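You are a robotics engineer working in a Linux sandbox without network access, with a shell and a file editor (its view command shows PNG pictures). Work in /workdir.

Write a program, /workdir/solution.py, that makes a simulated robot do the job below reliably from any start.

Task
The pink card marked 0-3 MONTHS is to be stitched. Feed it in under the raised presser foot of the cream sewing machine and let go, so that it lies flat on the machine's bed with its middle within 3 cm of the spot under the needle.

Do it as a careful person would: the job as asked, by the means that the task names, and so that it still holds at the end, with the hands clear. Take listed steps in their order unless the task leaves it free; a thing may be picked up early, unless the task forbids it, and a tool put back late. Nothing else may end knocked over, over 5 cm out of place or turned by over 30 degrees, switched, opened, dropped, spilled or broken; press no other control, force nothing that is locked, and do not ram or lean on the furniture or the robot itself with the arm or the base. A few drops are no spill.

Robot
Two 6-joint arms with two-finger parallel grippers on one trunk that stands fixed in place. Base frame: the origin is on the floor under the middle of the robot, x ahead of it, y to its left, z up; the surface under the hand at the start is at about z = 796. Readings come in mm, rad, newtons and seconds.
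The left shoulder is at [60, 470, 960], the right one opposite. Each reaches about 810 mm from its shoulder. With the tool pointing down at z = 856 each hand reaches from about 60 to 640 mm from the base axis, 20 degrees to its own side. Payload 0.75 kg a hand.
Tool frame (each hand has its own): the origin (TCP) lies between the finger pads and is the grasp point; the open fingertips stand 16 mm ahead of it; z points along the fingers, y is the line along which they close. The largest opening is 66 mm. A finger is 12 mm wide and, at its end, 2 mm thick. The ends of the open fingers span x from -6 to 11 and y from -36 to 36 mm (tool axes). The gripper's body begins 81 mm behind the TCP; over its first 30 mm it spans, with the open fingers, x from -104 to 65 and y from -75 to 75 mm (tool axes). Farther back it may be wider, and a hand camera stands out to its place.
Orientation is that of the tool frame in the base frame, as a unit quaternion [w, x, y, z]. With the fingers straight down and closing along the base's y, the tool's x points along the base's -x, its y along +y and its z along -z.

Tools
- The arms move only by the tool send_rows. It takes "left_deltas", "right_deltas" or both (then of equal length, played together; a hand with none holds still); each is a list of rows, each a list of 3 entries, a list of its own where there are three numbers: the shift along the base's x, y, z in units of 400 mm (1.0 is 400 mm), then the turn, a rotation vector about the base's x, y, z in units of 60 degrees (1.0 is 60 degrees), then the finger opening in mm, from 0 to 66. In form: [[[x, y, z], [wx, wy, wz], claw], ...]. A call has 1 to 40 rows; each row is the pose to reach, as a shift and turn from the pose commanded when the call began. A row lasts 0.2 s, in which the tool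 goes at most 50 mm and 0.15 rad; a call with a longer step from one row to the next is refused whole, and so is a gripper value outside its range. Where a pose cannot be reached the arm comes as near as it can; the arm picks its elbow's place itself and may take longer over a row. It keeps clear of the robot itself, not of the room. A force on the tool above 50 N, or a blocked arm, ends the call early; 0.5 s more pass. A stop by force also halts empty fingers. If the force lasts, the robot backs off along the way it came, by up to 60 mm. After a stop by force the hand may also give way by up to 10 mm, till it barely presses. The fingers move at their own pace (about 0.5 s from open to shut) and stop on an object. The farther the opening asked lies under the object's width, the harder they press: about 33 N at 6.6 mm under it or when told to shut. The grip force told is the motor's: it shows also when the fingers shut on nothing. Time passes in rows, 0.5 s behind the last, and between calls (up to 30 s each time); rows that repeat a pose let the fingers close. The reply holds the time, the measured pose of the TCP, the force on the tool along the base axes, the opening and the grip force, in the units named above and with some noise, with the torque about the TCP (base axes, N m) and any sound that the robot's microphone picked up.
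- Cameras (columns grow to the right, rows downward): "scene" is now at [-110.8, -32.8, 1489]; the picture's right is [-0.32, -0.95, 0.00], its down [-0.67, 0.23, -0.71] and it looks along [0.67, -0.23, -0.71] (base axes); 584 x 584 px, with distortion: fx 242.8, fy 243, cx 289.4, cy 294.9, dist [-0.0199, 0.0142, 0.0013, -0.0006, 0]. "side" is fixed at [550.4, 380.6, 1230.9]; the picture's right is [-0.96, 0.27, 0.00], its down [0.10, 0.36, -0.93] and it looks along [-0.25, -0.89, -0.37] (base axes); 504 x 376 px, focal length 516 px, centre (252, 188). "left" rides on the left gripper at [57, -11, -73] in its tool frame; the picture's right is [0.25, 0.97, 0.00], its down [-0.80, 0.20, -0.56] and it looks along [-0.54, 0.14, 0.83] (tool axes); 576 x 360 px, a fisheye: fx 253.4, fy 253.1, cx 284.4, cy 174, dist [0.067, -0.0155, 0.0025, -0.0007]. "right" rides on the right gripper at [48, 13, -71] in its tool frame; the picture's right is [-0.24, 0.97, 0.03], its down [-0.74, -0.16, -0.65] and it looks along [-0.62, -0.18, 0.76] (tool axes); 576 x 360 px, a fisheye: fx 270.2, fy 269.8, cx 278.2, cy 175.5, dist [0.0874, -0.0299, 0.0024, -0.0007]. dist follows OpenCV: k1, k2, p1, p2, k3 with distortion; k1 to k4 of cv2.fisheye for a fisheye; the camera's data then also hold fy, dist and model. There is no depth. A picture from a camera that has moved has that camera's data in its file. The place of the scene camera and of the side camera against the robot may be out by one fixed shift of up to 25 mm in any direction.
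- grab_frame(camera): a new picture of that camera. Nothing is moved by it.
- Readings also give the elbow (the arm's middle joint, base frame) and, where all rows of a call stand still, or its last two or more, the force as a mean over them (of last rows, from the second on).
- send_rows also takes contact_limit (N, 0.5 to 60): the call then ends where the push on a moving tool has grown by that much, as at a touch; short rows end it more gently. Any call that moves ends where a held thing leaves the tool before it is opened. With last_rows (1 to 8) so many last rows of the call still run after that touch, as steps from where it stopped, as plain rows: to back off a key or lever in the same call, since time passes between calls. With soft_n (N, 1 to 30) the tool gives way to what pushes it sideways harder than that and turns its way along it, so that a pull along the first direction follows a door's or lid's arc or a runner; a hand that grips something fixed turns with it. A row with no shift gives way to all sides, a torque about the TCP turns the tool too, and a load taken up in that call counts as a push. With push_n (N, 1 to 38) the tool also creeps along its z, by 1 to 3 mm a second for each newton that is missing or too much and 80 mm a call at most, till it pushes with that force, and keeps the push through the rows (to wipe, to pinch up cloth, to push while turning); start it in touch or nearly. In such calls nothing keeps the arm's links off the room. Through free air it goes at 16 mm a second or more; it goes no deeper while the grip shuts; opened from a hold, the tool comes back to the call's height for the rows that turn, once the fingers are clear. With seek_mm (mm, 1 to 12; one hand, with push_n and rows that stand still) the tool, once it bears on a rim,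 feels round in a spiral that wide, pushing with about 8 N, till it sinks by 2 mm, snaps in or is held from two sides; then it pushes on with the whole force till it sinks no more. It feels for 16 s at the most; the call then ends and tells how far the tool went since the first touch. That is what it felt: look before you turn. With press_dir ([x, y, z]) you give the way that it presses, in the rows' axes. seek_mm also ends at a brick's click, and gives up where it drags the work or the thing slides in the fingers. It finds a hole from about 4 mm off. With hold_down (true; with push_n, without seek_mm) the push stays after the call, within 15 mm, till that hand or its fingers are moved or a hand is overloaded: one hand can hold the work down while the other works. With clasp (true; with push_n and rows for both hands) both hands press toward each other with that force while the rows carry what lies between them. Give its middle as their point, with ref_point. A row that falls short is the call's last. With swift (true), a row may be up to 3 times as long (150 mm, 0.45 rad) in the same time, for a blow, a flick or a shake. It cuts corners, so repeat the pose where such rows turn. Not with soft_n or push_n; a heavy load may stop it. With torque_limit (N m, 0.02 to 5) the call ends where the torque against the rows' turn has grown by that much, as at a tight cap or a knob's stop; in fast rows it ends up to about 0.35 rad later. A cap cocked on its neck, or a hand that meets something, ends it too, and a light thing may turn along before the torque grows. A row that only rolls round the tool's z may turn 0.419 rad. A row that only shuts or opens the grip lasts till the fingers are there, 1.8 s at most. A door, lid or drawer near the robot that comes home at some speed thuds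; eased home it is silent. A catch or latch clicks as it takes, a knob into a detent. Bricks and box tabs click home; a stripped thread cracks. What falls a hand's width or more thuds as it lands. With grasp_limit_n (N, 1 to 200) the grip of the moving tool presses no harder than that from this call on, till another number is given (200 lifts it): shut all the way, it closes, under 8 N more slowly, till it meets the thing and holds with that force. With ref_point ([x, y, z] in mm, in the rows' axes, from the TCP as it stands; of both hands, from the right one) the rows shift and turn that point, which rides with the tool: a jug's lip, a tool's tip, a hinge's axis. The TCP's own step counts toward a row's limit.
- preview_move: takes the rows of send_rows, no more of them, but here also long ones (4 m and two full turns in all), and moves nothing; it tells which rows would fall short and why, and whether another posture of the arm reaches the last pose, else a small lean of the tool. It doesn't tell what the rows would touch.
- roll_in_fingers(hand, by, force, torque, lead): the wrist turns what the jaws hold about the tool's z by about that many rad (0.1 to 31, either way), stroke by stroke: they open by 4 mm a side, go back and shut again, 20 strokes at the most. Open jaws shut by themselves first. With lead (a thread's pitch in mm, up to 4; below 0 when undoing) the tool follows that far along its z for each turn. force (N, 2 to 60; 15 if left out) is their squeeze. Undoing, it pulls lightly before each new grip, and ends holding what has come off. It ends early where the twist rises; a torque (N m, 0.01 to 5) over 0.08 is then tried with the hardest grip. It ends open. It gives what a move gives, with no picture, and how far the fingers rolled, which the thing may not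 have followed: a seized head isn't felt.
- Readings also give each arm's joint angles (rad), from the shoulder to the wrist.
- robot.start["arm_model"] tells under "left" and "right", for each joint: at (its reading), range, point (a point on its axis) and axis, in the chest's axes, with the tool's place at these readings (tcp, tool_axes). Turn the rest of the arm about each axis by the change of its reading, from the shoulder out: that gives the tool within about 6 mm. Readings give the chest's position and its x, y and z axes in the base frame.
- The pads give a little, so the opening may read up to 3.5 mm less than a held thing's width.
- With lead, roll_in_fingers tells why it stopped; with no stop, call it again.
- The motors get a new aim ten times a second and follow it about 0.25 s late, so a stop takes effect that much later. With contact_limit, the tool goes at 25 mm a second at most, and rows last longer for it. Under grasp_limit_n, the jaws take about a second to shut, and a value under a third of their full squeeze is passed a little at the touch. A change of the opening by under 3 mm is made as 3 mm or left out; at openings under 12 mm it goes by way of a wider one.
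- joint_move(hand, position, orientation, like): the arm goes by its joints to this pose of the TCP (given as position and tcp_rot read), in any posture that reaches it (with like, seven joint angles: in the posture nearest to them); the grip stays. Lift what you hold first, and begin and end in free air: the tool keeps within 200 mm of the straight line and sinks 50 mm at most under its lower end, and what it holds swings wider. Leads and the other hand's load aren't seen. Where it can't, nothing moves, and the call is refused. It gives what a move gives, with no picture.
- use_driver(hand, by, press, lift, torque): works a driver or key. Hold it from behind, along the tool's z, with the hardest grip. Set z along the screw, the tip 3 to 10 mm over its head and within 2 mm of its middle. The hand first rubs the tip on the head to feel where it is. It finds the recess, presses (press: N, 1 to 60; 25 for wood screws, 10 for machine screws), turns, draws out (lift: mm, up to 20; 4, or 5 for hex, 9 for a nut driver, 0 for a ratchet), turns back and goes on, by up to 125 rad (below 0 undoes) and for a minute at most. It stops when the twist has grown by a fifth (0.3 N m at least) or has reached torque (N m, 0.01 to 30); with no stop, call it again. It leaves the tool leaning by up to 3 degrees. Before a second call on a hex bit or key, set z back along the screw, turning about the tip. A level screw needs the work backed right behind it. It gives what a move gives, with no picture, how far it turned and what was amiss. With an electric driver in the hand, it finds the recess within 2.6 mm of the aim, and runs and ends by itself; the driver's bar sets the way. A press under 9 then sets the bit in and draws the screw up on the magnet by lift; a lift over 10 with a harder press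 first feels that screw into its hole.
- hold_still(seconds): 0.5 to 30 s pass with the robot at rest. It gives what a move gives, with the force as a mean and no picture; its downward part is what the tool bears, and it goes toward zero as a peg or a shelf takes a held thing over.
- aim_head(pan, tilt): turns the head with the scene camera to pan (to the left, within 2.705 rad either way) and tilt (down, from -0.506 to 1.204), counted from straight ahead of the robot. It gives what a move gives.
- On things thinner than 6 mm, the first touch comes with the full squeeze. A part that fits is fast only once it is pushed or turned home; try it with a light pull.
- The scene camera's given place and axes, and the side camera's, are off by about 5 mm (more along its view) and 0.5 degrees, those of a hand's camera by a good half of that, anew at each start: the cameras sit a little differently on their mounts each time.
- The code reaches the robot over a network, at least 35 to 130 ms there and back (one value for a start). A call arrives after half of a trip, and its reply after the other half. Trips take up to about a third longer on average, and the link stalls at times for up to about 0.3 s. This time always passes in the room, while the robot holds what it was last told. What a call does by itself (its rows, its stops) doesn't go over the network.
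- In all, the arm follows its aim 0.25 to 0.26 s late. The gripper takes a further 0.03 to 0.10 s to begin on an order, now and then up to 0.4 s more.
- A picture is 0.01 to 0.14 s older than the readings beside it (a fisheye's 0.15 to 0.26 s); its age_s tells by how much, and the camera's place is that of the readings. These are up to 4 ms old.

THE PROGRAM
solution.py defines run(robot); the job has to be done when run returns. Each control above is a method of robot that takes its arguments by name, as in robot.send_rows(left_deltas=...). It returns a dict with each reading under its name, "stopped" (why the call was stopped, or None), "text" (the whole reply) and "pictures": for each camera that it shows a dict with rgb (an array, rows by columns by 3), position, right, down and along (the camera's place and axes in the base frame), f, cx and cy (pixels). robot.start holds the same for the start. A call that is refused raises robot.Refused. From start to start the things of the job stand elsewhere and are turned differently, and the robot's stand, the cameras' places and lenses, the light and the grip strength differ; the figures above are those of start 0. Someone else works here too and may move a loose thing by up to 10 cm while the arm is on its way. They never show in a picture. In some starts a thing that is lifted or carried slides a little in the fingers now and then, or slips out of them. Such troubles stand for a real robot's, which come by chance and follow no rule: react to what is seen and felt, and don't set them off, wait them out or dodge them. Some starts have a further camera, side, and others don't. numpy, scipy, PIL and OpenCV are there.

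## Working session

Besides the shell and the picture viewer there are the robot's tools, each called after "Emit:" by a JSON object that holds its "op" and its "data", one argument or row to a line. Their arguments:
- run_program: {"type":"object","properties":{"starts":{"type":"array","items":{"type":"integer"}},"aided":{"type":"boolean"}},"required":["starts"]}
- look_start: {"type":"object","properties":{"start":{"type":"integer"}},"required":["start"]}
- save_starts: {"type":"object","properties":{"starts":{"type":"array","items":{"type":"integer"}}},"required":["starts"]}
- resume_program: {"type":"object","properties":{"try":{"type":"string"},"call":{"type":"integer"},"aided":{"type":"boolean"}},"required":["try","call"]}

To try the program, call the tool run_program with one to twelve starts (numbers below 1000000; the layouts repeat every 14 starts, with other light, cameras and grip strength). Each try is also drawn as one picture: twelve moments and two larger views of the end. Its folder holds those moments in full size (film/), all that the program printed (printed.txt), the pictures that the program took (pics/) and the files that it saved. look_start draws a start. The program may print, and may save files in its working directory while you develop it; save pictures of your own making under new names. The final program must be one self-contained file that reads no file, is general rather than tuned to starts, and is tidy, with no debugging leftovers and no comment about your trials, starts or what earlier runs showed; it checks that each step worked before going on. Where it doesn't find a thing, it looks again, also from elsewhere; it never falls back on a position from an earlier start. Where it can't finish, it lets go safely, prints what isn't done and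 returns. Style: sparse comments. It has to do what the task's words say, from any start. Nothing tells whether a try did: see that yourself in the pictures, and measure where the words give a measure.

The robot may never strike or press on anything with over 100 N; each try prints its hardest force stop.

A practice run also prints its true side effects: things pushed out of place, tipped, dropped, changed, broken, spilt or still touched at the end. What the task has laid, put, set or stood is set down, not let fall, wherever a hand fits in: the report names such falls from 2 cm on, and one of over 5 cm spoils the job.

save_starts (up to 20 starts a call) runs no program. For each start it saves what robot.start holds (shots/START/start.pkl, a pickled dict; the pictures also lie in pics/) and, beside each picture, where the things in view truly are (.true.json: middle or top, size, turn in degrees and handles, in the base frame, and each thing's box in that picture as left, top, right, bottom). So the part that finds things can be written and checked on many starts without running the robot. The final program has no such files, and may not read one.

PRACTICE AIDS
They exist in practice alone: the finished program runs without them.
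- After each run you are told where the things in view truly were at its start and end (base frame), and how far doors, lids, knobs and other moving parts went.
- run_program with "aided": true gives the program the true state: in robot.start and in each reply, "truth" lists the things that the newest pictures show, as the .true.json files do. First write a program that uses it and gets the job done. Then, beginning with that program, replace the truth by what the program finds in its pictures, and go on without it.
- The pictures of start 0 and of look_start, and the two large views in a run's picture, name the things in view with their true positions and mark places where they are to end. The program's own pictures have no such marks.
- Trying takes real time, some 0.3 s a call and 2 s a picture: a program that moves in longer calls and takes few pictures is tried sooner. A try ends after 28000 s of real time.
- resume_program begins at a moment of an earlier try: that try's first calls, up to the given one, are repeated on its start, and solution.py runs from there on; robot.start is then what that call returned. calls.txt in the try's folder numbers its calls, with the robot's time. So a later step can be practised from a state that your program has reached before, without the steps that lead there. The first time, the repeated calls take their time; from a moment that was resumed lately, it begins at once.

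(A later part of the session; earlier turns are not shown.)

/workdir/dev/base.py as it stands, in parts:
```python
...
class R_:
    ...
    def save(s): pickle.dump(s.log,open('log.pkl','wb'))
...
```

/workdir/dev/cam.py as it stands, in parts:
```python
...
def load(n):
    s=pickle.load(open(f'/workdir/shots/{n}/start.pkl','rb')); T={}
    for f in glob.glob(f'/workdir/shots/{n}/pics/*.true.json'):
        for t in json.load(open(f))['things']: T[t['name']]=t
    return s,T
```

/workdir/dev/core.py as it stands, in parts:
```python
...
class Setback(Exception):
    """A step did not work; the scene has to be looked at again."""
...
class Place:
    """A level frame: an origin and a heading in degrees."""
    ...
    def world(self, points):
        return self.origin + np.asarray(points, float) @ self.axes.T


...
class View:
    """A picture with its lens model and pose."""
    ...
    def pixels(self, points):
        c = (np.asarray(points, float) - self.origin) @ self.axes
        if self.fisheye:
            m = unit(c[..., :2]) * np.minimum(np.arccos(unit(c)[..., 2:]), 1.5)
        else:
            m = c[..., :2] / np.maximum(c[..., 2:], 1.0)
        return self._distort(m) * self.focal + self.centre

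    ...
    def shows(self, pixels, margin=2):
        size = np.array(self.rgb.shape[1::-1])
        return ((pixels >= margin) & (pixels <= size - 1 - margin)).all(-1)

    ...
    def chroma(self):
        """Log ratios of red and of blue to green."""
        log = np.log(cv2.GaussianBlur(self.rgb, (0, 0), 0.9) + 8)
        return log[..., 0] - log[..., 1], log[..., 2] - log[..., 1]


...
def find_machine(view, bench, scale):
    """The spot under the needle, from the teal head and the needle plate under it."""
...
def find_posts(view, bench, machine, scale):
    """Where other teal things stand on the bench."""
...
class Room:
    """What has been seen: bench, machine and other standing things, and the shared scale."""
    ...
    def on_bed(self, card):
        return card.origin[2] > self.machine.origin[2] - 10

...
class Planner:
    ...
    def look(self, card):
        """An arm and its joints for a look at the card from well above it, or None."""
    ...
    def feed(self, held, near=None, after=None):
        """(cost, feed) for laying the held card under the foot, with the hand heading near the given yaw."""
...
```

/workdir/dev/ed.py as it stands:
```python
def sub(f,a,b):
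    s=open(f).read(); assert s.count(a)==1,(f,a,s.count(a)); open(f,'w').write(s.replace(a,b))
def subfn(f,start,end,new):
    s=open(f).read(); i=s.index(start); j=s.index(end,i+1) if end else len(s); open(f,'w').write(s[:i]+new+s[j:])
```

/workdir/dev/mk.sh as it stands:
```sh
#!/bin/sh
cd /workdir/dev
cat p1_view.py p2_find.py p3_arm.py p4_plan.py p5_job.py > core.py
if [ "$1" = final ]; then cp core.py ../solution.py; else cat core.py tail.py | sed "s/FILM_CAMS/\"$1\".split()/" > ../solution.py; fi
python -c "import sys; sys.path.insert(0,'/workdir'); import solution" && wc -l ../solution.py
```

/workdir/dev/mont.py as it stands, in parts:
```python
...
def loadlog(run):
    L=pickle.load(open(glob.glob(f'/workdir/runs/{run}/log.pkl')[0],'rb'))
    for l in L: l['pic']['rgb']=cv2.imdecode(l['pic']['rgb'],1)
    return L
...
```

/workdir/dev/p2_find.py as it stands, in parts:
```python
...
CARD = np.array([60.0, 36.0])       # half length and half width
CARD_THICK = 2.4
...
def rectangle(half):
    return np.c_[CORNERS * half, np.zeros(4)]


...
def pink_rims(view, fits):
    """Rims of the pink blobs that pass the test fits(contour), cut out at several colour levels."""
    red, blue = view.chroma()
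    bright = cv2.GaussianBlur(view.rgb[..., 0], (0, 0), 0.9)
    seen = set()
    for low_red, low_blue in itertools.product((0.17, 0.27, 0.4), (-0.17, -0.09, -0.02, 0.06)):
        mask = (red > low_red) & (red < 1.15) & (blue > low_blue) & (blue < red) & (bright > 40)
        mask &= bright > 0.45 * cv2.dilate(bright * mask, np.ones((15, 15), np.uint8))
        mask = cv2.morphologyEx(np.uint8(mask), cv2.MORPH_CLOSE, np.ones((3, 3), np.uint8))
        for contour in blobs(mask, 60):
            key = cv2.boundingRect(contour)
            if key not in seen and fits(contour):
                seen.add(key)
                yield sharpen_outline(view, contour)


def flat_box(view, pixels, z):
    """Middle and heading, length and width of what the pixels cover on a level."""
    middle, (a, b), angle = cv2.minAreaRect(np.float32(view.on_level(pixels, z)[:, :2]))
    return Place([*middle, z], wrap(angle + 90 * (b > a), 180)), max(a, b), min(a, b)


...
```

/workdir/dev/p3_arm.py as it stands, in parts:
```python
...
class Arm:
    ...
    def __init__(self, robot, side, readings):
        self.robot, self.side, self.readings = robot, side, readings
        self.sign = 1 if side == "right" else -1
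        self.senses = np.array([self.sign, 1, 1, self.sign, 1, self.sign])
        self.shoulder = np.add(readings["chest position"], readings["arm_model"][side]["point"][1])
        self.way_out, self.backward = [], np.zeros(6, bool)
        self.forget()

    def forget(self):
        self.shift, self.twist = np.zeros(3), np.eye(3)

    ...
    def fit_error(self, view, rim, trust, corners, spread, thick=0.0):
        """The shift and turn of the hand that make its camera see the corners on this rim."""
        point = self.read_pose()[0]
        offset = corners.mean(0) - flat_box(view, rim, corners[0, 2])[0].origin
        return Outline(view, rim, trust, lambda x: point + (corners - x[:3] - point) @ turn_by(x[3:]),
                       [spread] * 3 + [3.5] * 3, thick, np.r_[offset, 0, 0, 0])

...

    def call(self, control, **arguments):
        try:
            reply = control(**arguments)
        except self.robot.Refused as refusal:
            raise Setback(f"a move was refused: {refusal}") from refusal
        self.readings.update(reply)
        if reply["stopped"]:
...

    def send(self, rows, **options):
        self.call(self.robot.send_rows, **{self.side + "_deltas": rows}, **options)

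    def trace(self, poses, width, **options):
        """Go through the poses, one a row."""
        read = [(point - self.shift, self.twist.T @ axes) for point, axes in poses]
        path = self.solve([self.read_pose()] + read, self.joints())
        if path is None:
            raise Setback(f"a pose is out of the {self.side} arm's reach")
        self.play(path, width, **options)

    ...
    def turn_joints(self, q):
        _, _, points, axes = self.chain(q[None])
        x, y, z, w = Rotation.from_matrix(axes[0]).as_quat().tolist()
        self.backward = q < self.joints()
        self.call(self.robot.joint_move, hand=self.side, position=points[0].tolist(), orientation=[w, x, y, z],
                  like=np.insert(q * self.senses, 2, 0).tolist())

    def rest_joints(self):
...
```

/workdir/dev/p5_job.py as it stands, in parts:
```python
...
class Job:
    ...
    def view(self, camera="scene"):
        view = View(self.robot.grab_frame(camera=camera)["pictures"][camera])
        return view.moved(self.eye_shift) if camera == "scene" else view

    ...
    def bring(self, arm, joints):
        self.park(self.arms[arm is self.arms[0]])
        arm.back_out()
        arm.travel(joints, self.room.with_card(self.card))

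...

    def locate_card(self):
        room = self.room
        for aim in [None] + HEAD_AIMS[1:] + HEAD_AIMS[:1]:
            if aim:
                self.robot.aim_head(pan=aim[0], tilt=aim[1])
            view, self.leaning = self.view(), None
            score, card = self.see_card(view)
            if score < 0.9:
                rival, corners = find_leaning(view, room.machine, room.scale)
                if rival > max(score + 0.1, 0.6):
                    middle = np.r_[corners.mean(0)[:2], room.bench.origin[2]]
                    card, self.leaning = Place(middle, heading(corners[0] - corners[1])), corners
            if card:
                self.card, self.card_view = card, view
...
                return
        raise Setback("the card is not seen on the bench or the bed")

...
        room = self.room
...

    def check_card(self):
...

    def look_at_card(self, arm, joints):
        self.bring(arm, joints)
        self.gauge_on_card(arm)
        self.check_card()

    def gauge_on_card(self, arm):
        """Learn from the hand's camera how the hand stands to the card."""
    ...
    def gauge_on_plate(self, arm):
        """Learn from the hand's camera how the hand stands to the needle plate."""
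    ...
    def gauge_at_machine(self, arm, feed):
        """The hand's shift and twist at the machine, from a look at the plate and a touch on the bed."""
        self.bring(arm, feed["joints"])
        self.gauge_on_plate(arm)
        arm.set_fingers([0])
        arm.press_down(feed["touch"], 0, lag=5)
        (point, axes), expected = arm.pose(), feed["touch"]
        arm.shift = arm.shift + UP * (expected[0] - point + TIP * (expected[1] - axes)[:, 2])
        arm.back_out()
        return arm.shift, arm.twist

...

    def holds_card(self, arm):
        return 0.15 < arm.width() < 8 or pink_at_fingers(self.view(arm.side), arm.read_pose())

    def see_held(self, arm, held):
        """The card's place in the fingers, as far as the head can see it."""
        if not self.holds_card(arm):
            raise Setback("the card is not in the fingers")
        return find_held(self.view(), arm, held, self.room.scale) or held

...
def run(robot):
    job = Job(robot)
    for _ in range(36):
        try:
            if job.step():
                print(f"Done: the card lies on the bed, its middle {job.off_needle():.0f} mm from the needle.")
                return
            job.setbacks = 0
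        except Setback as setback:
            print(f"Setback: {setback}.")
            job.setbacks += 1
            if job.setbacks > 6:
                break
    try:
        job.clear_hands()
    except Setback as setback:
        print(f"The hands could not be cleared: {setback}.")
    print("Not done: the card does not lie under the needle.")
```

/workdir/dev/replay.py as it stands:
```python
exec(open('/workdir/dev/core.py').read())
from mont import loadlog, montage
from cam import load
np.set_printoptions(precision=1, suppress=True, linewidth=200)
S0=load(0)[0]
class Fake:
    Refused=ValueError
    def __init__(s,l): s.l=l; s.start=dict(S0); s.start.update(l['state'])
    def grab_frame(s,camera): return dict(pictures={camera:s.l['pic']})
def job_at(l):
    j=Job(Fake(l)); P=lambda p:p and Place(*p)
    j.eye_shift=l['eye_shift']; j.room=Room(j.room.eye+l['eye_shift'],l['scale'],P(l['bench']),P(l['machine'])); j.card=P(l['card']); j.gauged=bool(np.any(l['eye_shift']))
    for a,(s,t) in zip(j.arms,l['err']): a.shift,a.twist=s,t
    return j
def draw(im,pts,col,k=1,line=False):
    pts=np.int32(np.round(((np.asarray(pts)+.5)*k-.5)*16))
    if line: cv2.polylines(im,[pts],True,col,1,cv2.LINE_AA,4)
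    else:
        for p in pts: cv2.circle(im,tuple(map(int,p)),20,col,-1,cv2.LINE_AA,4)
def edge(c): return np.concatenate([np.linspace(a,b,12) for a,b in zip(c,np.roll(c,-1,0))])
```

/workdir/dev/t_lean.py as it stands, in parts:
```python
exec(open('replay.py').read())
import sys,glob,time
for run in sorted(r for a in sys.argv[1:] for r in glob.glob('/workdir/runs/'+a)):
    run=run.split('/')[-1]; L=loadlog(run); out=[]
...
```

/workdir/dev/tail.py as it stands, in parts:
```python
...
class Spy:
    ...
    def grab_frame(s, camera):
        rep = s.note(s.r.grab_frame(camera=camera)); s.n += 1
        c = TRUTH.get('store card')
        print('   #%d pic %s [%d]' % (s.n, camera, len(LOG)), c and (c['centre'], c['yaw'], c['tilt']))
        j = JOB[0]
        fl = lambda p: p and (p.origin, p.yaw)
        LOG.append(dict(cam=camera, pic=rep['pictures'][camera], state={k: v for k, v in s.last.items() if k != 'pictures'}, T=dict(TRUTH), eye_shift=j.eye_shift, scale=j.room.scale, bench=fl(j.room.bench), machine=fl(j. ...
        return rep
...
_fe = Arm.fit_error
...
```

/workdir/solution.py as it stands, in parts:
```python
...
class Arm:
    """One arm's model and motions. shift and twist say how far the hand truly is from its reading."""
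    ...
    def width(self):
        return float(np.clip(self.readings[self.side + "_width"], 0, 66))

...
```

```bash
cd /workdir/dev; python - <<'E'
from ed import *
f='p3_arm.py'
sub(f,"SAG = 10.0                          # how far a hand hangs below its command\n","")
subfn(f,"    def call(self","    def trace(self",'''    def call(self, control, **arguments):
        try:
            reply = control(**arguments)
        except self.robot.Refused as refusal:
            raise Setback(f"a move was refused: {refusal}") from refusal
        self.readings.update(reply)
        if reply["stopped"]:
            self.backward = np.zeros(6, bool)       # the command has dropped to the measured pose
            raise Setback(f"a move ended early: {reply['stopped']}")

    def send(self, rows, **options):
        self.call(self.robot.send_rows, **{self.side + "_deltas": rows}, **options)

''')
sub(f,'''        if self.call(self.robot.joint_move, hand=self.side, position=points[0].tolist(), orientation=[w, x, y, z],
                     like=np.insert(q * self.senses, 2, 0).tolist()):
            raise Setback(f"the {self.side} arm was stopped on its way")
''','''        self.call(self.robot.joint_move, hand=self.side, position=points[0].tolist(), orientation=[w, x, y, z],
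                  like=np.insert(q * self.senses, 2, 0).tolist())
''')
f='p5_job.py'
sub(f,'''                posts = find_posts(view, room.bench, room.machine, room.scale)
                self.room = Room(room.eye, room.scale, room.bench, room.machine, posts or room.posts)
                self.card, self.card_view = card, view
                return
        raise Setback("the card is not seen on the bench or the bed")
''','''                self.card, self.card_view = card, view
                self.update_room(view)
                return
        raise Setback("the card is not seen on the bench or the bed")

    def update_room(self, view):
        """Note where the machine and the other standing things are now."""
        room = self.room
        machine = None if room.on_bed(self.card) else find_machine(view, room.bench, room.scale)
        if machine is None or np.linalg.norm(machine.origin - room.machine.origin) < 10:
            machine = room.machine
        posts = find_posts(view, room.bench, machine, room.scale)
        self.room = Room(room.eye, room.scale, room.bench, machine, posts or room.posts)
''')
E
./mk.sh ""; cat > t_jump.py <<'E'
exec(open('replay.py').read())
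import sys,glob
for run in sorted(r for a in sys.argv[1:] for r in glob.glob('/workdir/runs/'+a)):
    run=run.split('/')[-1]
    try: L=loadlog(run)
    except Exception: continue
    out=[]
    for i,(a,b) in enumerate(zip(L,L[1:])):
        for n in a['T']:
            k='centre' if 'centre' in a['T'][n] else 'top'
            d=np.subtract(b['T'][n][k],a['T'][n][k])
            if np.linalg.norm(d)>3 and (n!='store card' or b['by'] not in('locate_card','hc','holds_card','see_held','play')): out.append(f"{i}:{n}:{b['by']}{d}")
    md=[]
    for l in L:
        if l['by']=='locate_card' and l['T']['store card']['centre'][2]<l['machine'][0][2]-20:
            j=job_at(l); m=find_machine(j.view(),j.room.bench,j.room.scale); md.append(m and round(np.linalg.norm(m.origin-j.room.machine.origin)))
    print(run,*out[:4],md[:8])
E
python t_jump.py '016*' '019*' '02[3478]*' | cut -c1-200
```

```text
1538 ../solution.py
016_start0 4:store card:check_card[7. 5. 0.] 4:bobbin:check_card[60. 85.  0.] 6:bobbin:gauge_on_plate[-148.    6.    0.] 7:bobbin:gauge_on_card[ 88. -91.   0.] [0]
016_start1 4:store card:check_card[4. 1. 1.] 5:bobbin:locate_card[-77.  45.   0.] 7:bobbin:gauge_on_card[-56.  38.   0.] 10:bobbin:check_card[ 56. -38.   0.] [0]
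016_start3 4:store card:check_card[3. 3. 0.] 4:bobbin:check_card[46. 70.  0.] 5:bobbin:locate_card[-46. -70.   0.] 10:bobbin:check_card[-71.  83.   0.] [0]
016_start4 2:bobbin:gauge_on_card[62. 78.  0.] 4:store card:check_card[ 2. -3.  0.] 5:bag strap:locate_card[  4. -41.   0.] 6:bobbin:gauge_on_plate[-171.  -18.    0.] [0]
019_start3 4:store card:check_card[2. 2. 2.] 4:bobbin:check_card[46. 70.  0.] 5:bobbin:locate_card[-58. -14.   0.] 6:bobbin:gauge_on_plate[-59.  27.   0.] [0, 0, 0, 0, 0, 0, 0, 0]
019_start4 2:bobbin:gauge_on_card[62. 78.  0.] 5:bag strap:locate_card[  4. -41.   0.] 6:bobbin:gauge_on_card[-62. -78.   0.] 8:bobbin:check_card[62. 78.  0.] [0, 0]
019_start5 2:bobbin:gauge_on_card[93. 37.  0.] 4:bobbin:check_card[-135.   37.    0.] 5:bobbin:locate_card[ 42. -74.   0.] 7:bobbin:gauge_on_card[-118.   69.    0.] [0]
019_start6 4:bobbin:check_card[64. 48.  0.] 5:bobbin:locate_card[-64. -48.   0.] 8:bobbin:check_card[64. 48.  0.] 9:bobbin:locate_card[-64. -48.   0.] [0, 0, 0, 0]
019_start7 2:bobbin:gauge_on_card[116.   4.   0.] 5:bobbin:locate_card[-116.   -4.    0.] 6:bobbin:gauge_on_card[116.   4.   0.] 9:bobbin:locate_card[-116.   -4.    0.] [0, 0, 0, 0, 0, 0, 0, 0]
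019_start8 2:bobbin:gauge_on_card[66. 87.  0.] 4:bobbin:check_card[ 46. -50.   0.] 5:bobbin:locate_card[-46.  50.   0.] 6:bobbin:gauge_on_card[-66. -87.   0.] [0, 0, 0]
023_start10 2:bobbin:gauge_on_card[119.  71.   0.] 4:bobbin:check_card[97. -4.  0.] 5:bobbin:locate_card[-216.  -67.    0.] 7:bobbin:gauge_on_card[119.  71.   0.] [0, 0, 0, 0, 0, 0]
023_start11 2:bobbin:gauge_on_card[-42. 104.   0.] 15:bobbin:locate_card[  42. -104.    0.] 19:bobbin:check_card[-126.   20.    0.] [0, 0, 0, 0, 0, 0, 0, 0]
023_start13 2:bobbin:gauge_on_card[40. 53.  0.] 5:bobbin:locate_card[-20. -93.   0.] 7:bobbin:gauge_on_plate[-76. -29.   0.] 11:bobbin:check_card[76. 29.  0.] [0, 0]
023_start3 4:bobbin:check_card[46. 70.  0.] 5:bobbin:locate_card[-58. -14.   0.] 7:bobbin:gauge_on_plate[-59.  27.   0.] 8:bobbin:gauge_on_card[ 71. -83.   0.] [0, 0]
023_start7 2:bobbin:gauge_on_card[116.   4.   0.] 5:bobbin:locate_card[-116.   -4.    0.] 9:bobbin:check_card[116.   4.   0.] 10:bobbin:locate_card[-116.   -4.    0.] [0, 0, 0, 0, 0, 0]
023_start9 [0, 0]
024_start42 2:bobbin:gauge_on_card[ 88. -92.   0.] 4:store card:check_card[3. 2. 0.] 4:bobbin:check_card[60. 85.  0.] 7:bag strap:gauge_on_card[ -2. -42.   0.] [0, 0, 0, 0]
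024_start43 8:bobbin:gauge_on_card[58. 30.  0.] 10:store card:check_card[3. 1. 1.] 11:bobbin:locate_card[-135.   14.    0.] 15:store card:check_card[3. 1. 0.] [0, 0, 0, 0]
024_start44 5:bobbin:locate_card[ -6. -48.   0.] 7:bobbin:gauge_on_plate[ 6. 48.  0.] 8:bobbin:gauge_on_card[ -6. -48.   0.] 11:bag strap:check_card[ -5. -41.   0.] [0, 0]
024_start46 0:bobbin:gauge_on_card[162.  63.   0.] 7:bobbin:gauge_on_plate[-171.  -18.    0.] 8:bobbin:gauge_on_card[109. -60.   0.] [0, 0]
024_start47 2:bobbin:gauge_on_card[211. -32.   0.] 4:bobbin:check_card[-135.   37.    0.] 5:bobbin:locate_card[ 42. -74.   0.] 8:bobbin:gauge_on_card[-118.   69.    0.] [0, 0]
024_start48 4:bobbin:check_card[64. 48.  0.] 5:bobbin:locate_card[-64. -48.   0.] [0, 0]
024_start50 0:bobbin:gauge_on_card[ 77. -64.   0.] 2:bobbin:gauge_on_card[66. 87.  0.] 4:bobbin:check_card[ 46. -50.   0.] 5:bobbin:locate_card[-46.  50.   0.] [0, 0, 0, 0, 0, 0, 0, 0]
024_start54 0:bobbin:gauge_on_card[-55.  25.   0.] 2:bobbin:gauge_on_card[108. -17.   0.] 4:bobbin:check_card[63. 28.  0.] 5:bobbin:locate_card[-63. -28.   0.] [0, 0, 0, 0, 0, 0]
027_start100 4:store card:check_card[3. 1. 0.] 5:bobbin:locate_card[ -6. -48.   0.] 7:bobbin:gauge_on_plate[-32.  82.   0.] 8:bobbin:gauge_on_card[ 32. -82.   0.] [0, 0]
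027_start101 4:bobbin:check_card[117. -13.   0.] 5:bobbin:locate_card[-58. -14.   0.] 7:bobbin:gauge_on_plate[ 12. -56.   0.] 11:bobbin:check_card[-71.  83.   0.] [0, 0]
027_start102 0:bobbin:gauge_on_card[100. -15.   0.] 2:bobbin:gauge_on_card[62. 79.  0.] 5:bag strap:locate_card[  3. -42.   0.] 7:bobbin:gauge_on_plate[-171.  -18.    0.] [0, 0]
027_start103 0:bobbin:gauge_on_card[118. -69.   0.] 2:bobbin:gauge_on_card[93. 37.  0.] 3:bobbin:check_card[-93. -37.   0.] 4:store card:check_card[ 0. -1.  4.] [0, 0]
027_start104 4:bobbin:check_card[64. 48.  0.] 5:bobbin:locate_card[-64. -48.   0.] [0, 0]
027_start105 2:bobbin:gauge_on_card[120.  84.   0.] 5:bobbin:locate_card[-116.   -4.    0.] 7:bobbin:gauge_on_plate[ -39. -114.    0.] 11:bobbin:check_card[35. 34.  0.] [0, 0]
027_start106 4:bobbin:check_card[112.  37.   0.] 7:bobbin:gauge_on_card[-112.  -37.    0.] 9:bobbin:check_card[112.  37.   0.] 12:bobbin:gauge_on_plate[-189.   28.    0.] [0, 0, 0, 0]
027_start107 2:bobbin:gauge_on_card[ 7. 65.  0.] 5:bobbin:locate_card[ -7. -65.   0.] 8:bobbin:gauge_on_card[-95.  10.   0.] 17:bobbin:gauge_on_card[102.  55.   0.] [0, 0]
027_start108 2:bobbin:gauge_on_card[119.  71.   0.] 4:store card:check_card[2. 3. 1.] 4:bobbin:check_card[97. -4.  0.] 5:bobbin:locate_card[-148.   37.    0.] [0, 0]
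027_start109 8:bobbin:gauge_on_card[-84. -84.   0.] [0, 0]
027_start110 2:bobbin:gauge_on_card[53.  8.  0.] 4:store card:check_card[2. 3. 0.] 4:bobbin:check_card[63. 28.  0.] 5:bobbin:locate_card[-63. -28.   0.] [0, 0]
027_start111 2:bobbin:gauge_on_card[40. 52.  0.] 5:bobbin:locate_card[-20. -93.   0.] 7:bobbin:gauge_on_plate[-76. -29.   0.] 11:bobbin:check_card[76. 29.  0.] [0, 0]
028_start102 1:bobbin:locate_card[-9. 46.  0.] 2:bobbin:locate_card[109. -61.   0.] 5:bobbin:check_card[62. 79.  0.] 6:bobbin:locate_card[-62. -79.   0.] [0, 0, 0, 0, 0]
```

```bash
cd /workdir/dev; sed -i "s/for n in a\['T'\]:/for n in [n for n in a['T'] if n not in ('bobbin','bag strap')]:/; s/norm(d)>3 /norm(d)>9 /; s/    print(run,\*out\[:4\],md\[:8\])/    if out: print(run,*out[:4])/; s/for l in L:$/for l in []:/" t_jump.py; python t_jump.py '016*' '019*' '02[3478]*' | cut -c1-200
cat > faults.py <<'E'

FAULTS = ['scoop', 'held', 'fed', 'shed']
_tr = Arm.trace
def tr(s, poses, width, **k):
    names = [f.name for f in traceback.extract_stack()]
    if FAULTS and ((FAULTS[0] == 'scoop' and names[-2] == 'scoop') or (FAULTS[0] == 'shed' and names[-2] == 'let_go' and len(poses) > 8)):
        n = 8 if FAULTS[0] == 'scoop' else 3
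        _tr(s, poses[:n], width[:n]); raise Setback('fault ' + FAULTS.pop(0))
    _tr(s, poses, width, **k)
Arm.trace = tr
_re = Arm.reach
def re_(s, pose, width, step=25, within=2.5):
    _re(s, pose, width, step, within)
    if FAULTS and (FAULTS[0], within) in (('held', 5), ('fed', 4)): raise Setback('fault ' + FAULTS.pop(0))
Arm.reach = re_
E
./mk.sh ""; cat faults.py >> ../solution.py
```

```text
1538 ../solution.py
```

Emit:
{"op": "run_program", "data": {
  "starts": [102,117,120],
  "aided": true
}}

```text
start 102: the program ran to its end; ended at 496 s after 313 calls; force stops 0; side effects: none; picture: runs/029_start102/film.png
truly, at the start (base frame, mm): store card middle [458.0, 41.0, 804.0], turned -175.0 degrees; sewing machine bed top [585.0, -266.0, 868.0], turned -85.0 degrees; sewing machine sew button middle [553.0, -315.0, 1009.0], slid to -0.0 (shut 0.0, open 3.0); sewing machine foot lever middle [564.0, -202.0, 988.0], turned to 0.1 degrees (shut 0.0, open 50.0); sewing machine needle bar middle [581.0, -247.0, 932.0], slid to 1.0 (shut 0.0, open 25.0); sewing machine presser foot middle [594.0, -246.0, 909.0], slid to 0.0 (shut 0.0, open 21.0); sewing machine middle [602.0, -357.0, 948.0], turned -85.0 degrees; sewing machine stitch dial middle [538.0, -486.0, 951.0], turned to 0.0 degrees (shut 0.0, open 120.0); fabric shaver power switch middle [633.0, -24.0, 881.0], slid to -0.0 (shut 0.0, open 13.0); denim patch middle [427.0, 322.0, 804.0], its own corners [[482.0, 383.0, 804.0], [372.0, 374.0, 807.0], [374.0, 265.0, 804.0], [484.0, 273.0, 804.0]], 100% lying open; sewing machine power switch middle [529.0, -513.0, 829.0], slid to -0.0 (shut 0.0, open 13.0); belt punch lever middle [662.0, 253.0, 1019.0], turned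 to -0.0 degrees (shut 0.0, open 32.0); bobbin middle [602.0, 121.0, 808.0], turned -156.0 degrees; bobbin middle [611.0, 75.0, 808.0], turned -151.0 degrees; fabric shaver middle [652.0, -7.0, 865.0], turned -49.0 degrees
truly, at the end (base frame, mm): store card middle [571.0, -249.0, 869.0], turned 151.0 degrees; sewing machine bed top [585.0, -266.0, 868.0], turned -85.0 degrees; sewing machine stitch dial middle [538.0, -486.0, 951.0], turned to 0.0 degrees (shut 0.0, open 120.0)
truly, parts that move: sewing machine sew button slides from 0 (shut) to 3 (open) mm: -0 at the start, -0 to -0 on the way, -0 at the end; sewing machine foot lever turns from 0 (shut) to 50 (open) degrees: 0.1 at the start, 0.1 to 0.1 on the way, 0.1 at the end; sewing machine needle bar slides from 0 (shut) to 25 (open) mm: 1 at the start, 1 to 1.4 on the way, 1.3 at the end; sewing machine presser foot slides from 0 (shut) to 21 (open) mm: 0 at the start, 0 to 0 on the way, 0 at the end; sewing machine stitch dial turns from 0 (shut) to 120 (open) degrees: 0 at the start, 0 to 0 on the way, 0 at the end; fabric shaver power switch slides from 0 (shut) to 13 (open) mm: -0 at the start, -0 to -0 on the way, -0 at the end; sewing machine power switch slides from 0 (shut) to 13 (open) mm: -0 at the start, -0 to -0 on the way, -0 at the end; belt punch lever turns from 0 (shut) to 32 (open) degrees: -0 at the start, -0 to -0 on the way, -0 at the end
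slide take_and_feed Setback: fault scoop. slide take_and_feed Setback: fault held. slide Setback: the card did not follow the finger. take_and_feed Setback: fault fed. slide slide take_and_feed Done: the card lies on the bed, its middle 9 mm from the needle.

start 117: the program ran to its end; ended at 176 s after 62 calls; force stops 0; side effects: none; picture: runs/029_start117/film.png
truly, at the start (base frame, mm): store card middle [493.0, 132.0, 891.0], turned -174.0 degrees; sewing machine bed top [626.0, -104.0, 962.0], turned -84.0 degrees; sewing machine sew button middle [592.0, -160.0, 1120.0], slid to -0.0 (shut 0.0, open 3.0); sewing machine foot lever middle [602.0, -33.0, 1097.0], turned to 0.1 degrees (shut 0.0, open 50.0); sewing machine needle bar middle [622.0, -83.0, 1035.0], slid to 1.0 (shut 0.0, open 28.0); sewing machine presser foot middle [637.0, -82.0, 1009.0], slid to 0.0 (shut 0.0, open 24.0); sewing machine stitch dial middle [579.0, -351.0, 1056.0], turned to 0.0 degrees (shut 0.0, open 120.0); sewing machine middle [648.0, -206.0, 1052.0], turned -84.0 degrees; bobbin middle [611.0, 358.0, 896.0], turned -154.0 degrees
truly, at the end (base frame, mm): store card middle [391.0, 119.0, 891.0], turned -174.0 degrees; sewing machine bed top [626.0, -104.0, 962.0], turned -84.0 degrees; denim patch middle [436.0, 551.0, 891.0], its own corners [[496.0, 620.0, 891.0], [374.0, 608.0, 895.0], [378.0, 486.0, 891.0], [501.0, 497.0, 891.0]], 100% lying open; blue bib middle [414.0, 758.0, 890.0], its own corners [[477.0, 842.0, 890.0], [344.0, 830.0, 890.0], [353.0, 677.0, 890.0], [485.0, 689.0, 891.0]], 100% lying open
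truly, parts that move: sewing machine sew button slides from 0 (shut) to 3 (open) mm: -0 at the start, -0 to -0 on the way, -0 at the end; sewing machine foot lever turns from 0 (shut) to 50 (open) degrees: 0.1 at the start, 0.1 to 0.1 on the way, 0.1 at the end; sewing machine needle bar slides from 0 (shut) to 28 (open) mm: 1 at the start, 1 to 1 on the way, 1 at the end; sewing machine presser foot slides from 0 (shut) to 24 (open) mm: 0 at the start, 0 to 0 on the way, 0 at the end; sewing machine stitch dial turns from 0 (shut) to 120 (open) degrees: 0 at the start, 0 to 0 on the way, 0 at the end; sewing machine power switch slides from 0 (shut) to 15 (open) mm: -0 at the start, -0 to -0 on the way, -0 at the end; fabric shaver power switch slides from 0 (shut) to 15 (open) mm: -0 at the start, -0 to -0 on the way, -0 at the end; belt punch ram slides from 0 (shut) to 39 (open) mm: -0 at the start, -0 to -0 on the way, -0 at the end
slide slide Setback: the hand's camera does not show the card. slide Setback: the hand's camera does not show the card. slide Setback: the hand's camera does not show the card. slide Setback: the hand's camera does not show the card. slide Setback: the hand's camera does not show the card. slide Setback: the hand's camera does not show the card. slide Setback: the card is no longer where it was seen. Not done: the card does not lie under the needle.

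start 120: the program ran to its end; ended at 430 s after 281 calls; force stops 0; side effects: none; picture: runs/029_start120/film.png
truly, at the start (base frame, mm): store card middle [348.0, -34.0, 801.0], turned -179.0 degrees; sewing machine bed top [520.0, -257.0, 865.0], turned -89.0 degrees; sewing machine sew button middle [484.0, -304.0, 1006.0], slid to -0.0 (shut 0.0, open 3.0); sewing machine foot lever middle [504.0, -191.0, 986.0], turned to 0.1 degrees (shut 0.0, open 50.0); sewing machine stitch dial middle [456.0, -473.0, 949.0], turned to 0.0 degrees (shut 0.0, open 120.0); sewing machine middle [530.0, -349.0, 945.0], turned -89.0 degrees; sewing machine presser foot middle [531.0, -238.0, 906.0], slid to 0.0 (shut 0.0, open 21.0); bobbin middle [543.0, 140.0, 805.0], turned 174.0 degrees; fabric shaver power switch middle [647.0, 18.0, 879.0], slid to -0.0 (shut 0.0, open 13.0); sewing machine power switch middle [446.0, -499.0, 826.0], slid to -0.0 (shut 0.0, open 13.0); bobbin middle [620.0, 75.0, 805.0], turned 153.0 degrees; fabric shaver middle [663.0, -2.0, 863.0], turned -142.0 degrees; denim patch middle [408.0, 343.0, 801.0], its own corners [[466.0, 398.0, 801.0], [356.0, 398.0, 805.0], [350.0, 289.0, 801.0], [460.0, 289.0, 801.0]], 100% lying open
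truly, at the end (base frame, mm): store card middle [523.0, -221.0, 866.0], turned 126.0 degrees; sewing machine bed top [520.0, -257.0, 865.0], turned -89.0 degrees; sewing machine hand wheel middle [533.0, -538.0, 1000.0], turned to -0.0 degrees (shut 0.0, open 360.0); sewing machine stitch dial middle [456.0, -473.0, 949.0], turned to 0.0 degrees (shut 0.0, open 120.0)
truly, parts that move: sewing machine sew button slides from 0 (shut) to 3 (open) mm: -0 at the start, -0 to -0 on the way, -0 at the end; sewing machine foot lever turns from 0 (shut) to 50 (open) degrees: 0.1 at the start, 0.1 to 0.1 on the way, 0.1 at the end; sewing machine stitch dial turns from 0 (shut) to 120 (open) degrees: 0 at the start, 0 to 0 on the way, 0 at the end; sewing machine presser foot slides from 0 (shut) to 21 (open) mm: 0 at the start, 0 to 0 on the way, 0 at the end; fabric shaver power switch slides from 0 (shut) to 13 (open) mm: -0 at the start, -0 to -0 on the way, -0 at the end; sewing machine power switch slides from 0 (shut) to 13 (open) mm: -0 at the start, -0 to -0 on the way, -0 at the end; sewing machine hand wheel turns from 0 (shut) to 360 (open) degrees: -0 at the start, -0 to -0 on the way, -0 at the end; sewing machine needle bar slides from 0 (shut) to 25 (open) mm: 1 at the start, 1 to 1.4 on the way, 1.4 at the end
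slide take_and_feed Setback: fault scoop. take_and_feed Setback: fault held. take_and_feed Setback: fault fed. slide take_and_feed slide Setback: the card did not follow the finger. slide Done: the card lies on the bed, its middle 18 mm from the needle.
```

```bash
cd /workdir/dev; ./mk.sh ""; grep -v '^   #[0-9]* t' ../runs/029_start117/trace.txt | grep -v "find_posts\|find_machine\|> step\|plan_take" | cut -c1-230 | head -40; python - <<'E'
from mont import loadlog
print([i for i,l in enumerate(loadlog('029_start117')) if l['cam']!='scene'])
E
```

```text
1538 ../solution.py
   #6 pic scene [0] ([493.0, 132.0, 891.0], -174.0, 0)
  find_bench 1.0s P([346.3  97.4 876.7] 6.4)
  plan_look 0.0s (right [ 0.9  0.3  1.7  0.   0.4 -0. ])
   #8 pic right [1] ([493.0, 132.0, 891.0], -174.0, 0)
  gauge_on_card 8 O([  1.8 -25.8 -11.4   0.5   0.3   0.5] sc0.88 [0.9 0.6 1.  1. ])
   #9 pic scene [2] ([493.0, 132.0, 891.0], -174.0, 0)
  reconcile 0.0s ([-0.6 18.1  5.6] 883.809 1.088)
  find_bench 1.0s P([345.5 115.5 882.6] 6.4)
> slide (P([362.4 117.4 883.8] 6.1))
  plan_slide 0.3s {arm=left joints=[-0.8  0.2  1.6  0.2  1.  -0.6] press=([520.5 147.8 903.5] R[-18.2  73.    0. ]) width=0 stroke=[-127.2  -14.3    0. ] end=P([362.4 117.4 883.8] 6.1) on_face=True}
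   #12 pic left [3] ([493.0, 132.0, 891.0], -174.0, 0)
  gauge_on_card 9 O([-4.3  2.4 -8.6 -1.   1.  -1.4] sc1.00 [1. 1. 1. 1.])
   #13 pic scene [4] ([493.0, 132.0, 891.0], -174.0, 0)
  pressed #28 [46.8 18.8 14.   8.5  7.2  4.9  2.5  2.3  1.3 -1.  -2.7 -2.8 -2.6 -2.7] xy [ 2.1 -2.1]
   #29 pic scene [5] ([494.0, 131.0, 891.0], -174.0, 1)
   #34 pic scene [6] ([391.0, 119.0, 891.0], -174.0, 0)
  see_card 0.2s (1.000 P([386.4 119.2 883.8] 5.7))
   #35 pic scene [7] ([391.0, 119.0, 891.0], -174.0, 0)
  see_card 0.2s (1.000 P([386.4 119.2 883.8] 5.7))
> slide (P([362.4 116.5 883.8] 5.7))
  plan_slide 0.2s {arm=left joints=[-0.8 -0.1  2.1 -0.   0.6  0. ] press=([466.9 126.6 902. ] R[-47.1  58.    0. ]) width=0 stroke=[-36.8  -3.7   0. ] end=P([362.5 116.8 883.8] 5.7) on_face=False}
   #37 pic left [8] ([391.0, 119.0, 891.0], -174.0, 0)
  gauge_on_card 0 []
Setback: the hand's camera does not show the card.
   #39 pic scene [9] ([391.0, 119.0, 891.0], -174.0, 0)
  see_card 0.2s (1.000 P([386.4 119.2 883.8] 5.7))
> slide (P([362.4 116.5 883.8] 5.7))
  plan_slide 0.2s {arm=left joints=[-0.8 -0.1  2.1 -0.   0.6  0. ] press=([466.9 126.6 902. ] R[-47.1  58.    0. ]) width=0 stroke=[-36.8  -3.7   0. ] end=P([362.5 116.8 883.8] 5.7) on_face=False}
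   #41 pic left [10] ([391.0, 119.0, 891.0], -174.0, 0)
  gauge_on_card 0 []
Setback: the hand's camera does not show the card.
   #43 pic scene [11] ([391.0, 119.0, 891.0], -174.0, 0)
  see_card 0.2s (1.000 P([386.4 119.2 883.8] 5.8))
> slide (P([362.4 116.5 883.8] 5.8))
  plan_slide 0.2s {arm=left joints=[-0.6 -0.   2.  -0.4  0.7  0.8] press=([466.6 126.5 902. ] R[-67.1  58.    0. ]) width=0 stroke=[-36.8  -3.7   0. ] end=P([362.5 116.8 883.8] 5.8) on_face=False}
   #45 pic left [12] ([391.0, 119.0, 891.0], -174.0, 0)
  gauge_on_card 3 O([ -7.8  13.1 -19.6 -13.5  -8.9   4.7] sc-0.30 [0.3 0.  0.6 0.6])
Setback: the hand's camera does not show the card.
   #47 pic scene [13] ([391.0, 119.0, 891.0], -174.0, 0)
  see_card 0.2s (1.000 P([386.4 119.2 883.8] 5.7))
[1, 3, 8, 10, 12, 14, 16, 18, 20]
```

```bash
cd /workdir/dev; python - <<'E'
exec(open('replay.py').read())
L=loadlog('029_start117');ims=[]
for k in (8,12):
    v=View(L[k]['pic']);r,b=v.chroma()
    g=lambda a,lo,hi:cv2.applyColorMap(np.uint8(np.clip((a-lo)/(hi-lo),0,1)*255),cv2.COLORMAP_TURBO)[...,::-1]
    ims.append(np.hstack([np.uint8(v.rgb),g(r,-0.1,0.9),g(b,-0.4,0.4)]))
    j=job_at(L[k]);p=v.pixels(j.card.origin).round().astype(int);print(p,r[p[1],p[0]],b[p[1],p[0]],v.rgb[p[1],p[0]])
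from PIL import Image
Image.fromarray(np.vstack(ims)).resize((1296,540)).save('/workdir/m1.png')
E
```

```text
[283 106] 0.041639328 0.0027093887 [252. 242. 244.]
[280 106] 0.14520693 -0.0021119118 [248. 213. 212.]
```

View /workdir/m1.png

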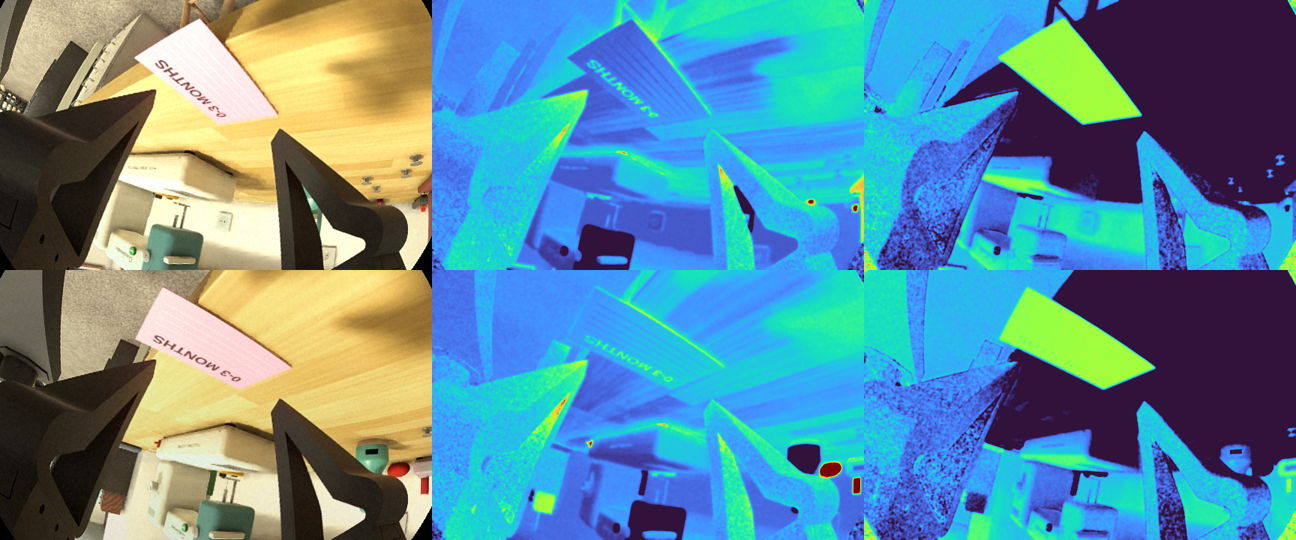

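```bash
cd /workdir/dev; python - <<'E'
from ed import *
f='p2_find.py'
sub(f,'''    seen = set()
    for low_red, low_blue in itertools.product((0.17, 0.27, 0.4), (-0.17, -0.09, -0.02, 0.06)):
        mask = (red > low_red) & (red < 1.15) & (blue > low_blue) & (blue < red) & (bright > 40)
''','''    # Where the picture is overexposed, things may be redder than they look.
    reds, seen = [red + more * np.clip((bright - 215) / 30, 0, 1) for more in (0, 0.14, 0.2)], set()
    for red, low_red, low_blue in itertools.product(reds, (0.17, 0.27, 0.4), (-0.17, -0.09, -0.02, 0.06)):
        mask = (red > low_red) & (red < 1.15) & (blue > low_blue) & (blue < red) & (bright > 40)
''')
f='p3_arm.py'
sub(f,'''        self.forget()

    def forget(self):
''','')
sub(f,"        self.forget()\n","")
f='p5_job.py'
sub(f,'''    def look_at_card(self, arm, joints):
        self.bring(arm, joints)
        self.gauge_on_card(arm)
''','''    def gauge(self, arm, joints, method):
        """Bring the arm to these joints and gauge its hand; if that keeps failing, its last gauge stands."""
        self.bring(arm, joints)
        try:
            method(arm)
        except Setback:
            if self.setbacks < 3:
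                raise

    def look_at_card(self, arm, joints):
        self.gauge(arm, joints, self.gauge_on_card)
''')
sub(f,'''        self.bring(arm, feed["joints"])
        self.gauge_on_plate(arm)
''','''        self.gauge(arm, feed["joints"], self.gauge_on_plate)
''')
sub(f,"job.setbacks > 6","job.setbacks > 8")
E
./mk.sh ""; cat > t_hand.py <<'E'
exec(open('replay.py').read())
import os,sys,json,time
from multiprocessing import Pool
def one(n):
    s,T=load(n);b=T['sewing machine bed'];sc=b['size'][0]/160.7;c=T['store card'];card=Place(c['centre'],c['yaw']);out=[]
    for side in ('left','right'):
        th=[t for t in json.load(open(f'/workdir/shots/{n}/pics/000_{side}.true.json'))['things'] if t['name']=='store card']
        if not th: continue
        view=View(s['pictures'][side]);arm=Arm(None,side,s);co=card.world(rectangle(CARD*sc))
        if not view.shows(view.pixels(co),8).all(): continue
        def fits(contour):
            box, length, _ = flat_box(view, contour, card.origin[2])
            return np.linalg.norm(box.origin - card.origin) < 200 and 50 < length < 300
        F=[arm.fit_error(view,*rim,co,20,CARD_THICK) for rim in pink_rims(view,fits)]
        bx=th[0]['box'];p=[(bx[0]+bx[2])//2,(bx[1]+bx[3])//2]
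        out.append((max([f.score for f in F],default=-1),n,side,len(F),view.rgb[p[1],p[0]]))
    return out
N=[int(n) for n in os.listdir('/workdir/shots')]
R=sorted(sum(Pool(4).map(one,N),[]),key=lambda r:r[0])
print(len(R),np.percentile([r[0] for r in R],[10,25,50])*100)
for r in R[:14]: print('%.2f'%r[0],*r[1:])
from PIL import Image
ims=[cv2.resize(np.uint8(load(r[1])[0]['pictures'][r[2]]['rgb']),(384,240)) for r in R[:9]]
Image.fromarray(np.vstack([np.hstack(ims[i:i+3]) for i in (0,3,6)])).save('/workdir/m1.png')
E
nproc; time python t_hand.py
```

```text
1542 ../solution.py
2multiprocessing.pool.RemoteTraceback: 
"""
Traceback (most recent call last):
  File "/workdir/dev/t_hand.py", line 15, in one
    bx=th[0]['box'];p=[(bx[0]+bx[2])//2,(bx[1]+bx[3])//2]
       ~~~~~^^^^^^^
KeyError: 'box'
"""

The above exception was the direct cause of the following exception:

Traceback (most recent call last):
  File "/workdir/dev/t_hand.py", line 19, in <module>
    R=sorted(sum(Pool(4).map(one,N),[]),key=lambda r:r[0])
                 ~~~~~~~~~~~^^^^^^^
KeyError: 'box'

real	0m10.312s
user	0m19.782s
sys	0m0.343s
```

View /workdir/m1.png

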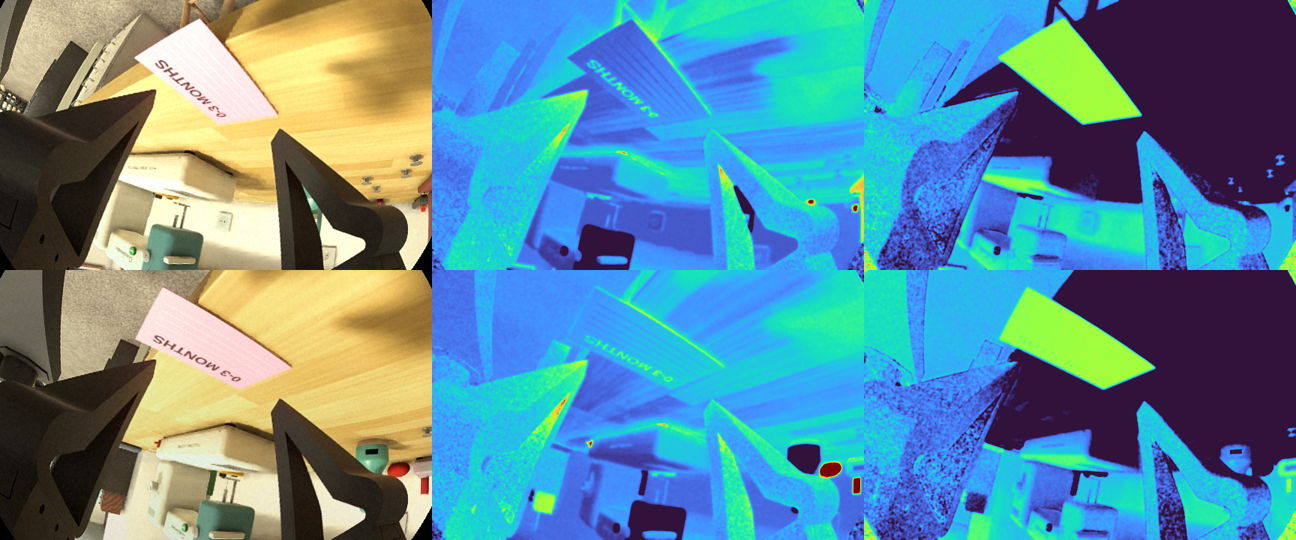

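```bash
cd /workdir/dev; sed -i "s/if t\['name'\]=='store card'\]/if t['name']=='store card' and 'box' in t]/; s/Pool(4)/Pool(2)/" t_hand.py; time python t_hand.py; cat > t_gauge.py <<'E'
exec(open('replay.py').read())
import sys,glob,time
FITS=[];_fe=Arm.fit_error
def fe(s,*a,**k): FITS.append(_fe(s,*a,**k)); return FITS[-1]
Arm.fit_error=fe
for run in sorted(r for a in sys.argv[1:] for r in glob.glob('/workdir/runs/'+a)):
    run=run.split('/')[-1]; out=[]
    for i,l in enumerate(loadlog(run)):
        if l['by']!='gauge_on_card': continue
        j=job_at(l); j.surveyed=j.gauged; FITS.clear(); t=time.time()
        try: j.gauge_on_card(j.arms[l['cam']=='left']); ok=''
        except Setback: ok='X'
        out.append('%d:%.2f%s(%d,%.1fs)'%(i,max([f.score for f in FITS],default=0),ok,len(FITS),time.time()-t))
    print(run,*out)
E
python t_gauge.py '029*117'
```

```text
86 [11.2 48.1 82.5]
-1.00 69 left 0 [240. 163. 171.]
-1.00 2 right 0 [63. 55. 44.]
-1.00 19 right 0 [243. 169. 166.]
-1.00 49 right 0 [196. 121. 133.]
-1.00 55 right 0 [191. 120. 121.]
-1.00 43 left 0 [252. 170. 166.]
-1.00 58 left 0 [206. 125. 138.]
-1.00 61 right 0 [228. 170. 192.]
0.10 63 right 3 [255. 157. 166.]
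0.12 72 right 4 [226. 141. 170.]
0.15 71 left 5 [236. 189. 200.]
0.15 44 right 4 [56. 54. 46.]
0.18 75 right 13 [246. 174. 191.]
0.30 58 right 8 [151.  95. 110.]
029_start117 1:0.88(13,0.3s) 3:1.00(15,0.7s) 8:1.00(9,0.4s) 10:1.00(9,0.4s) 12:1.00(11,0.4s) 14:1.00(11,0.4s) 16:1.00(9,0.4s) 18:1.00(14,0.5s) 20:1.00(21,0.8s)
real	0m13.135s
user	0m23.074s
sys	0m0.462s
```

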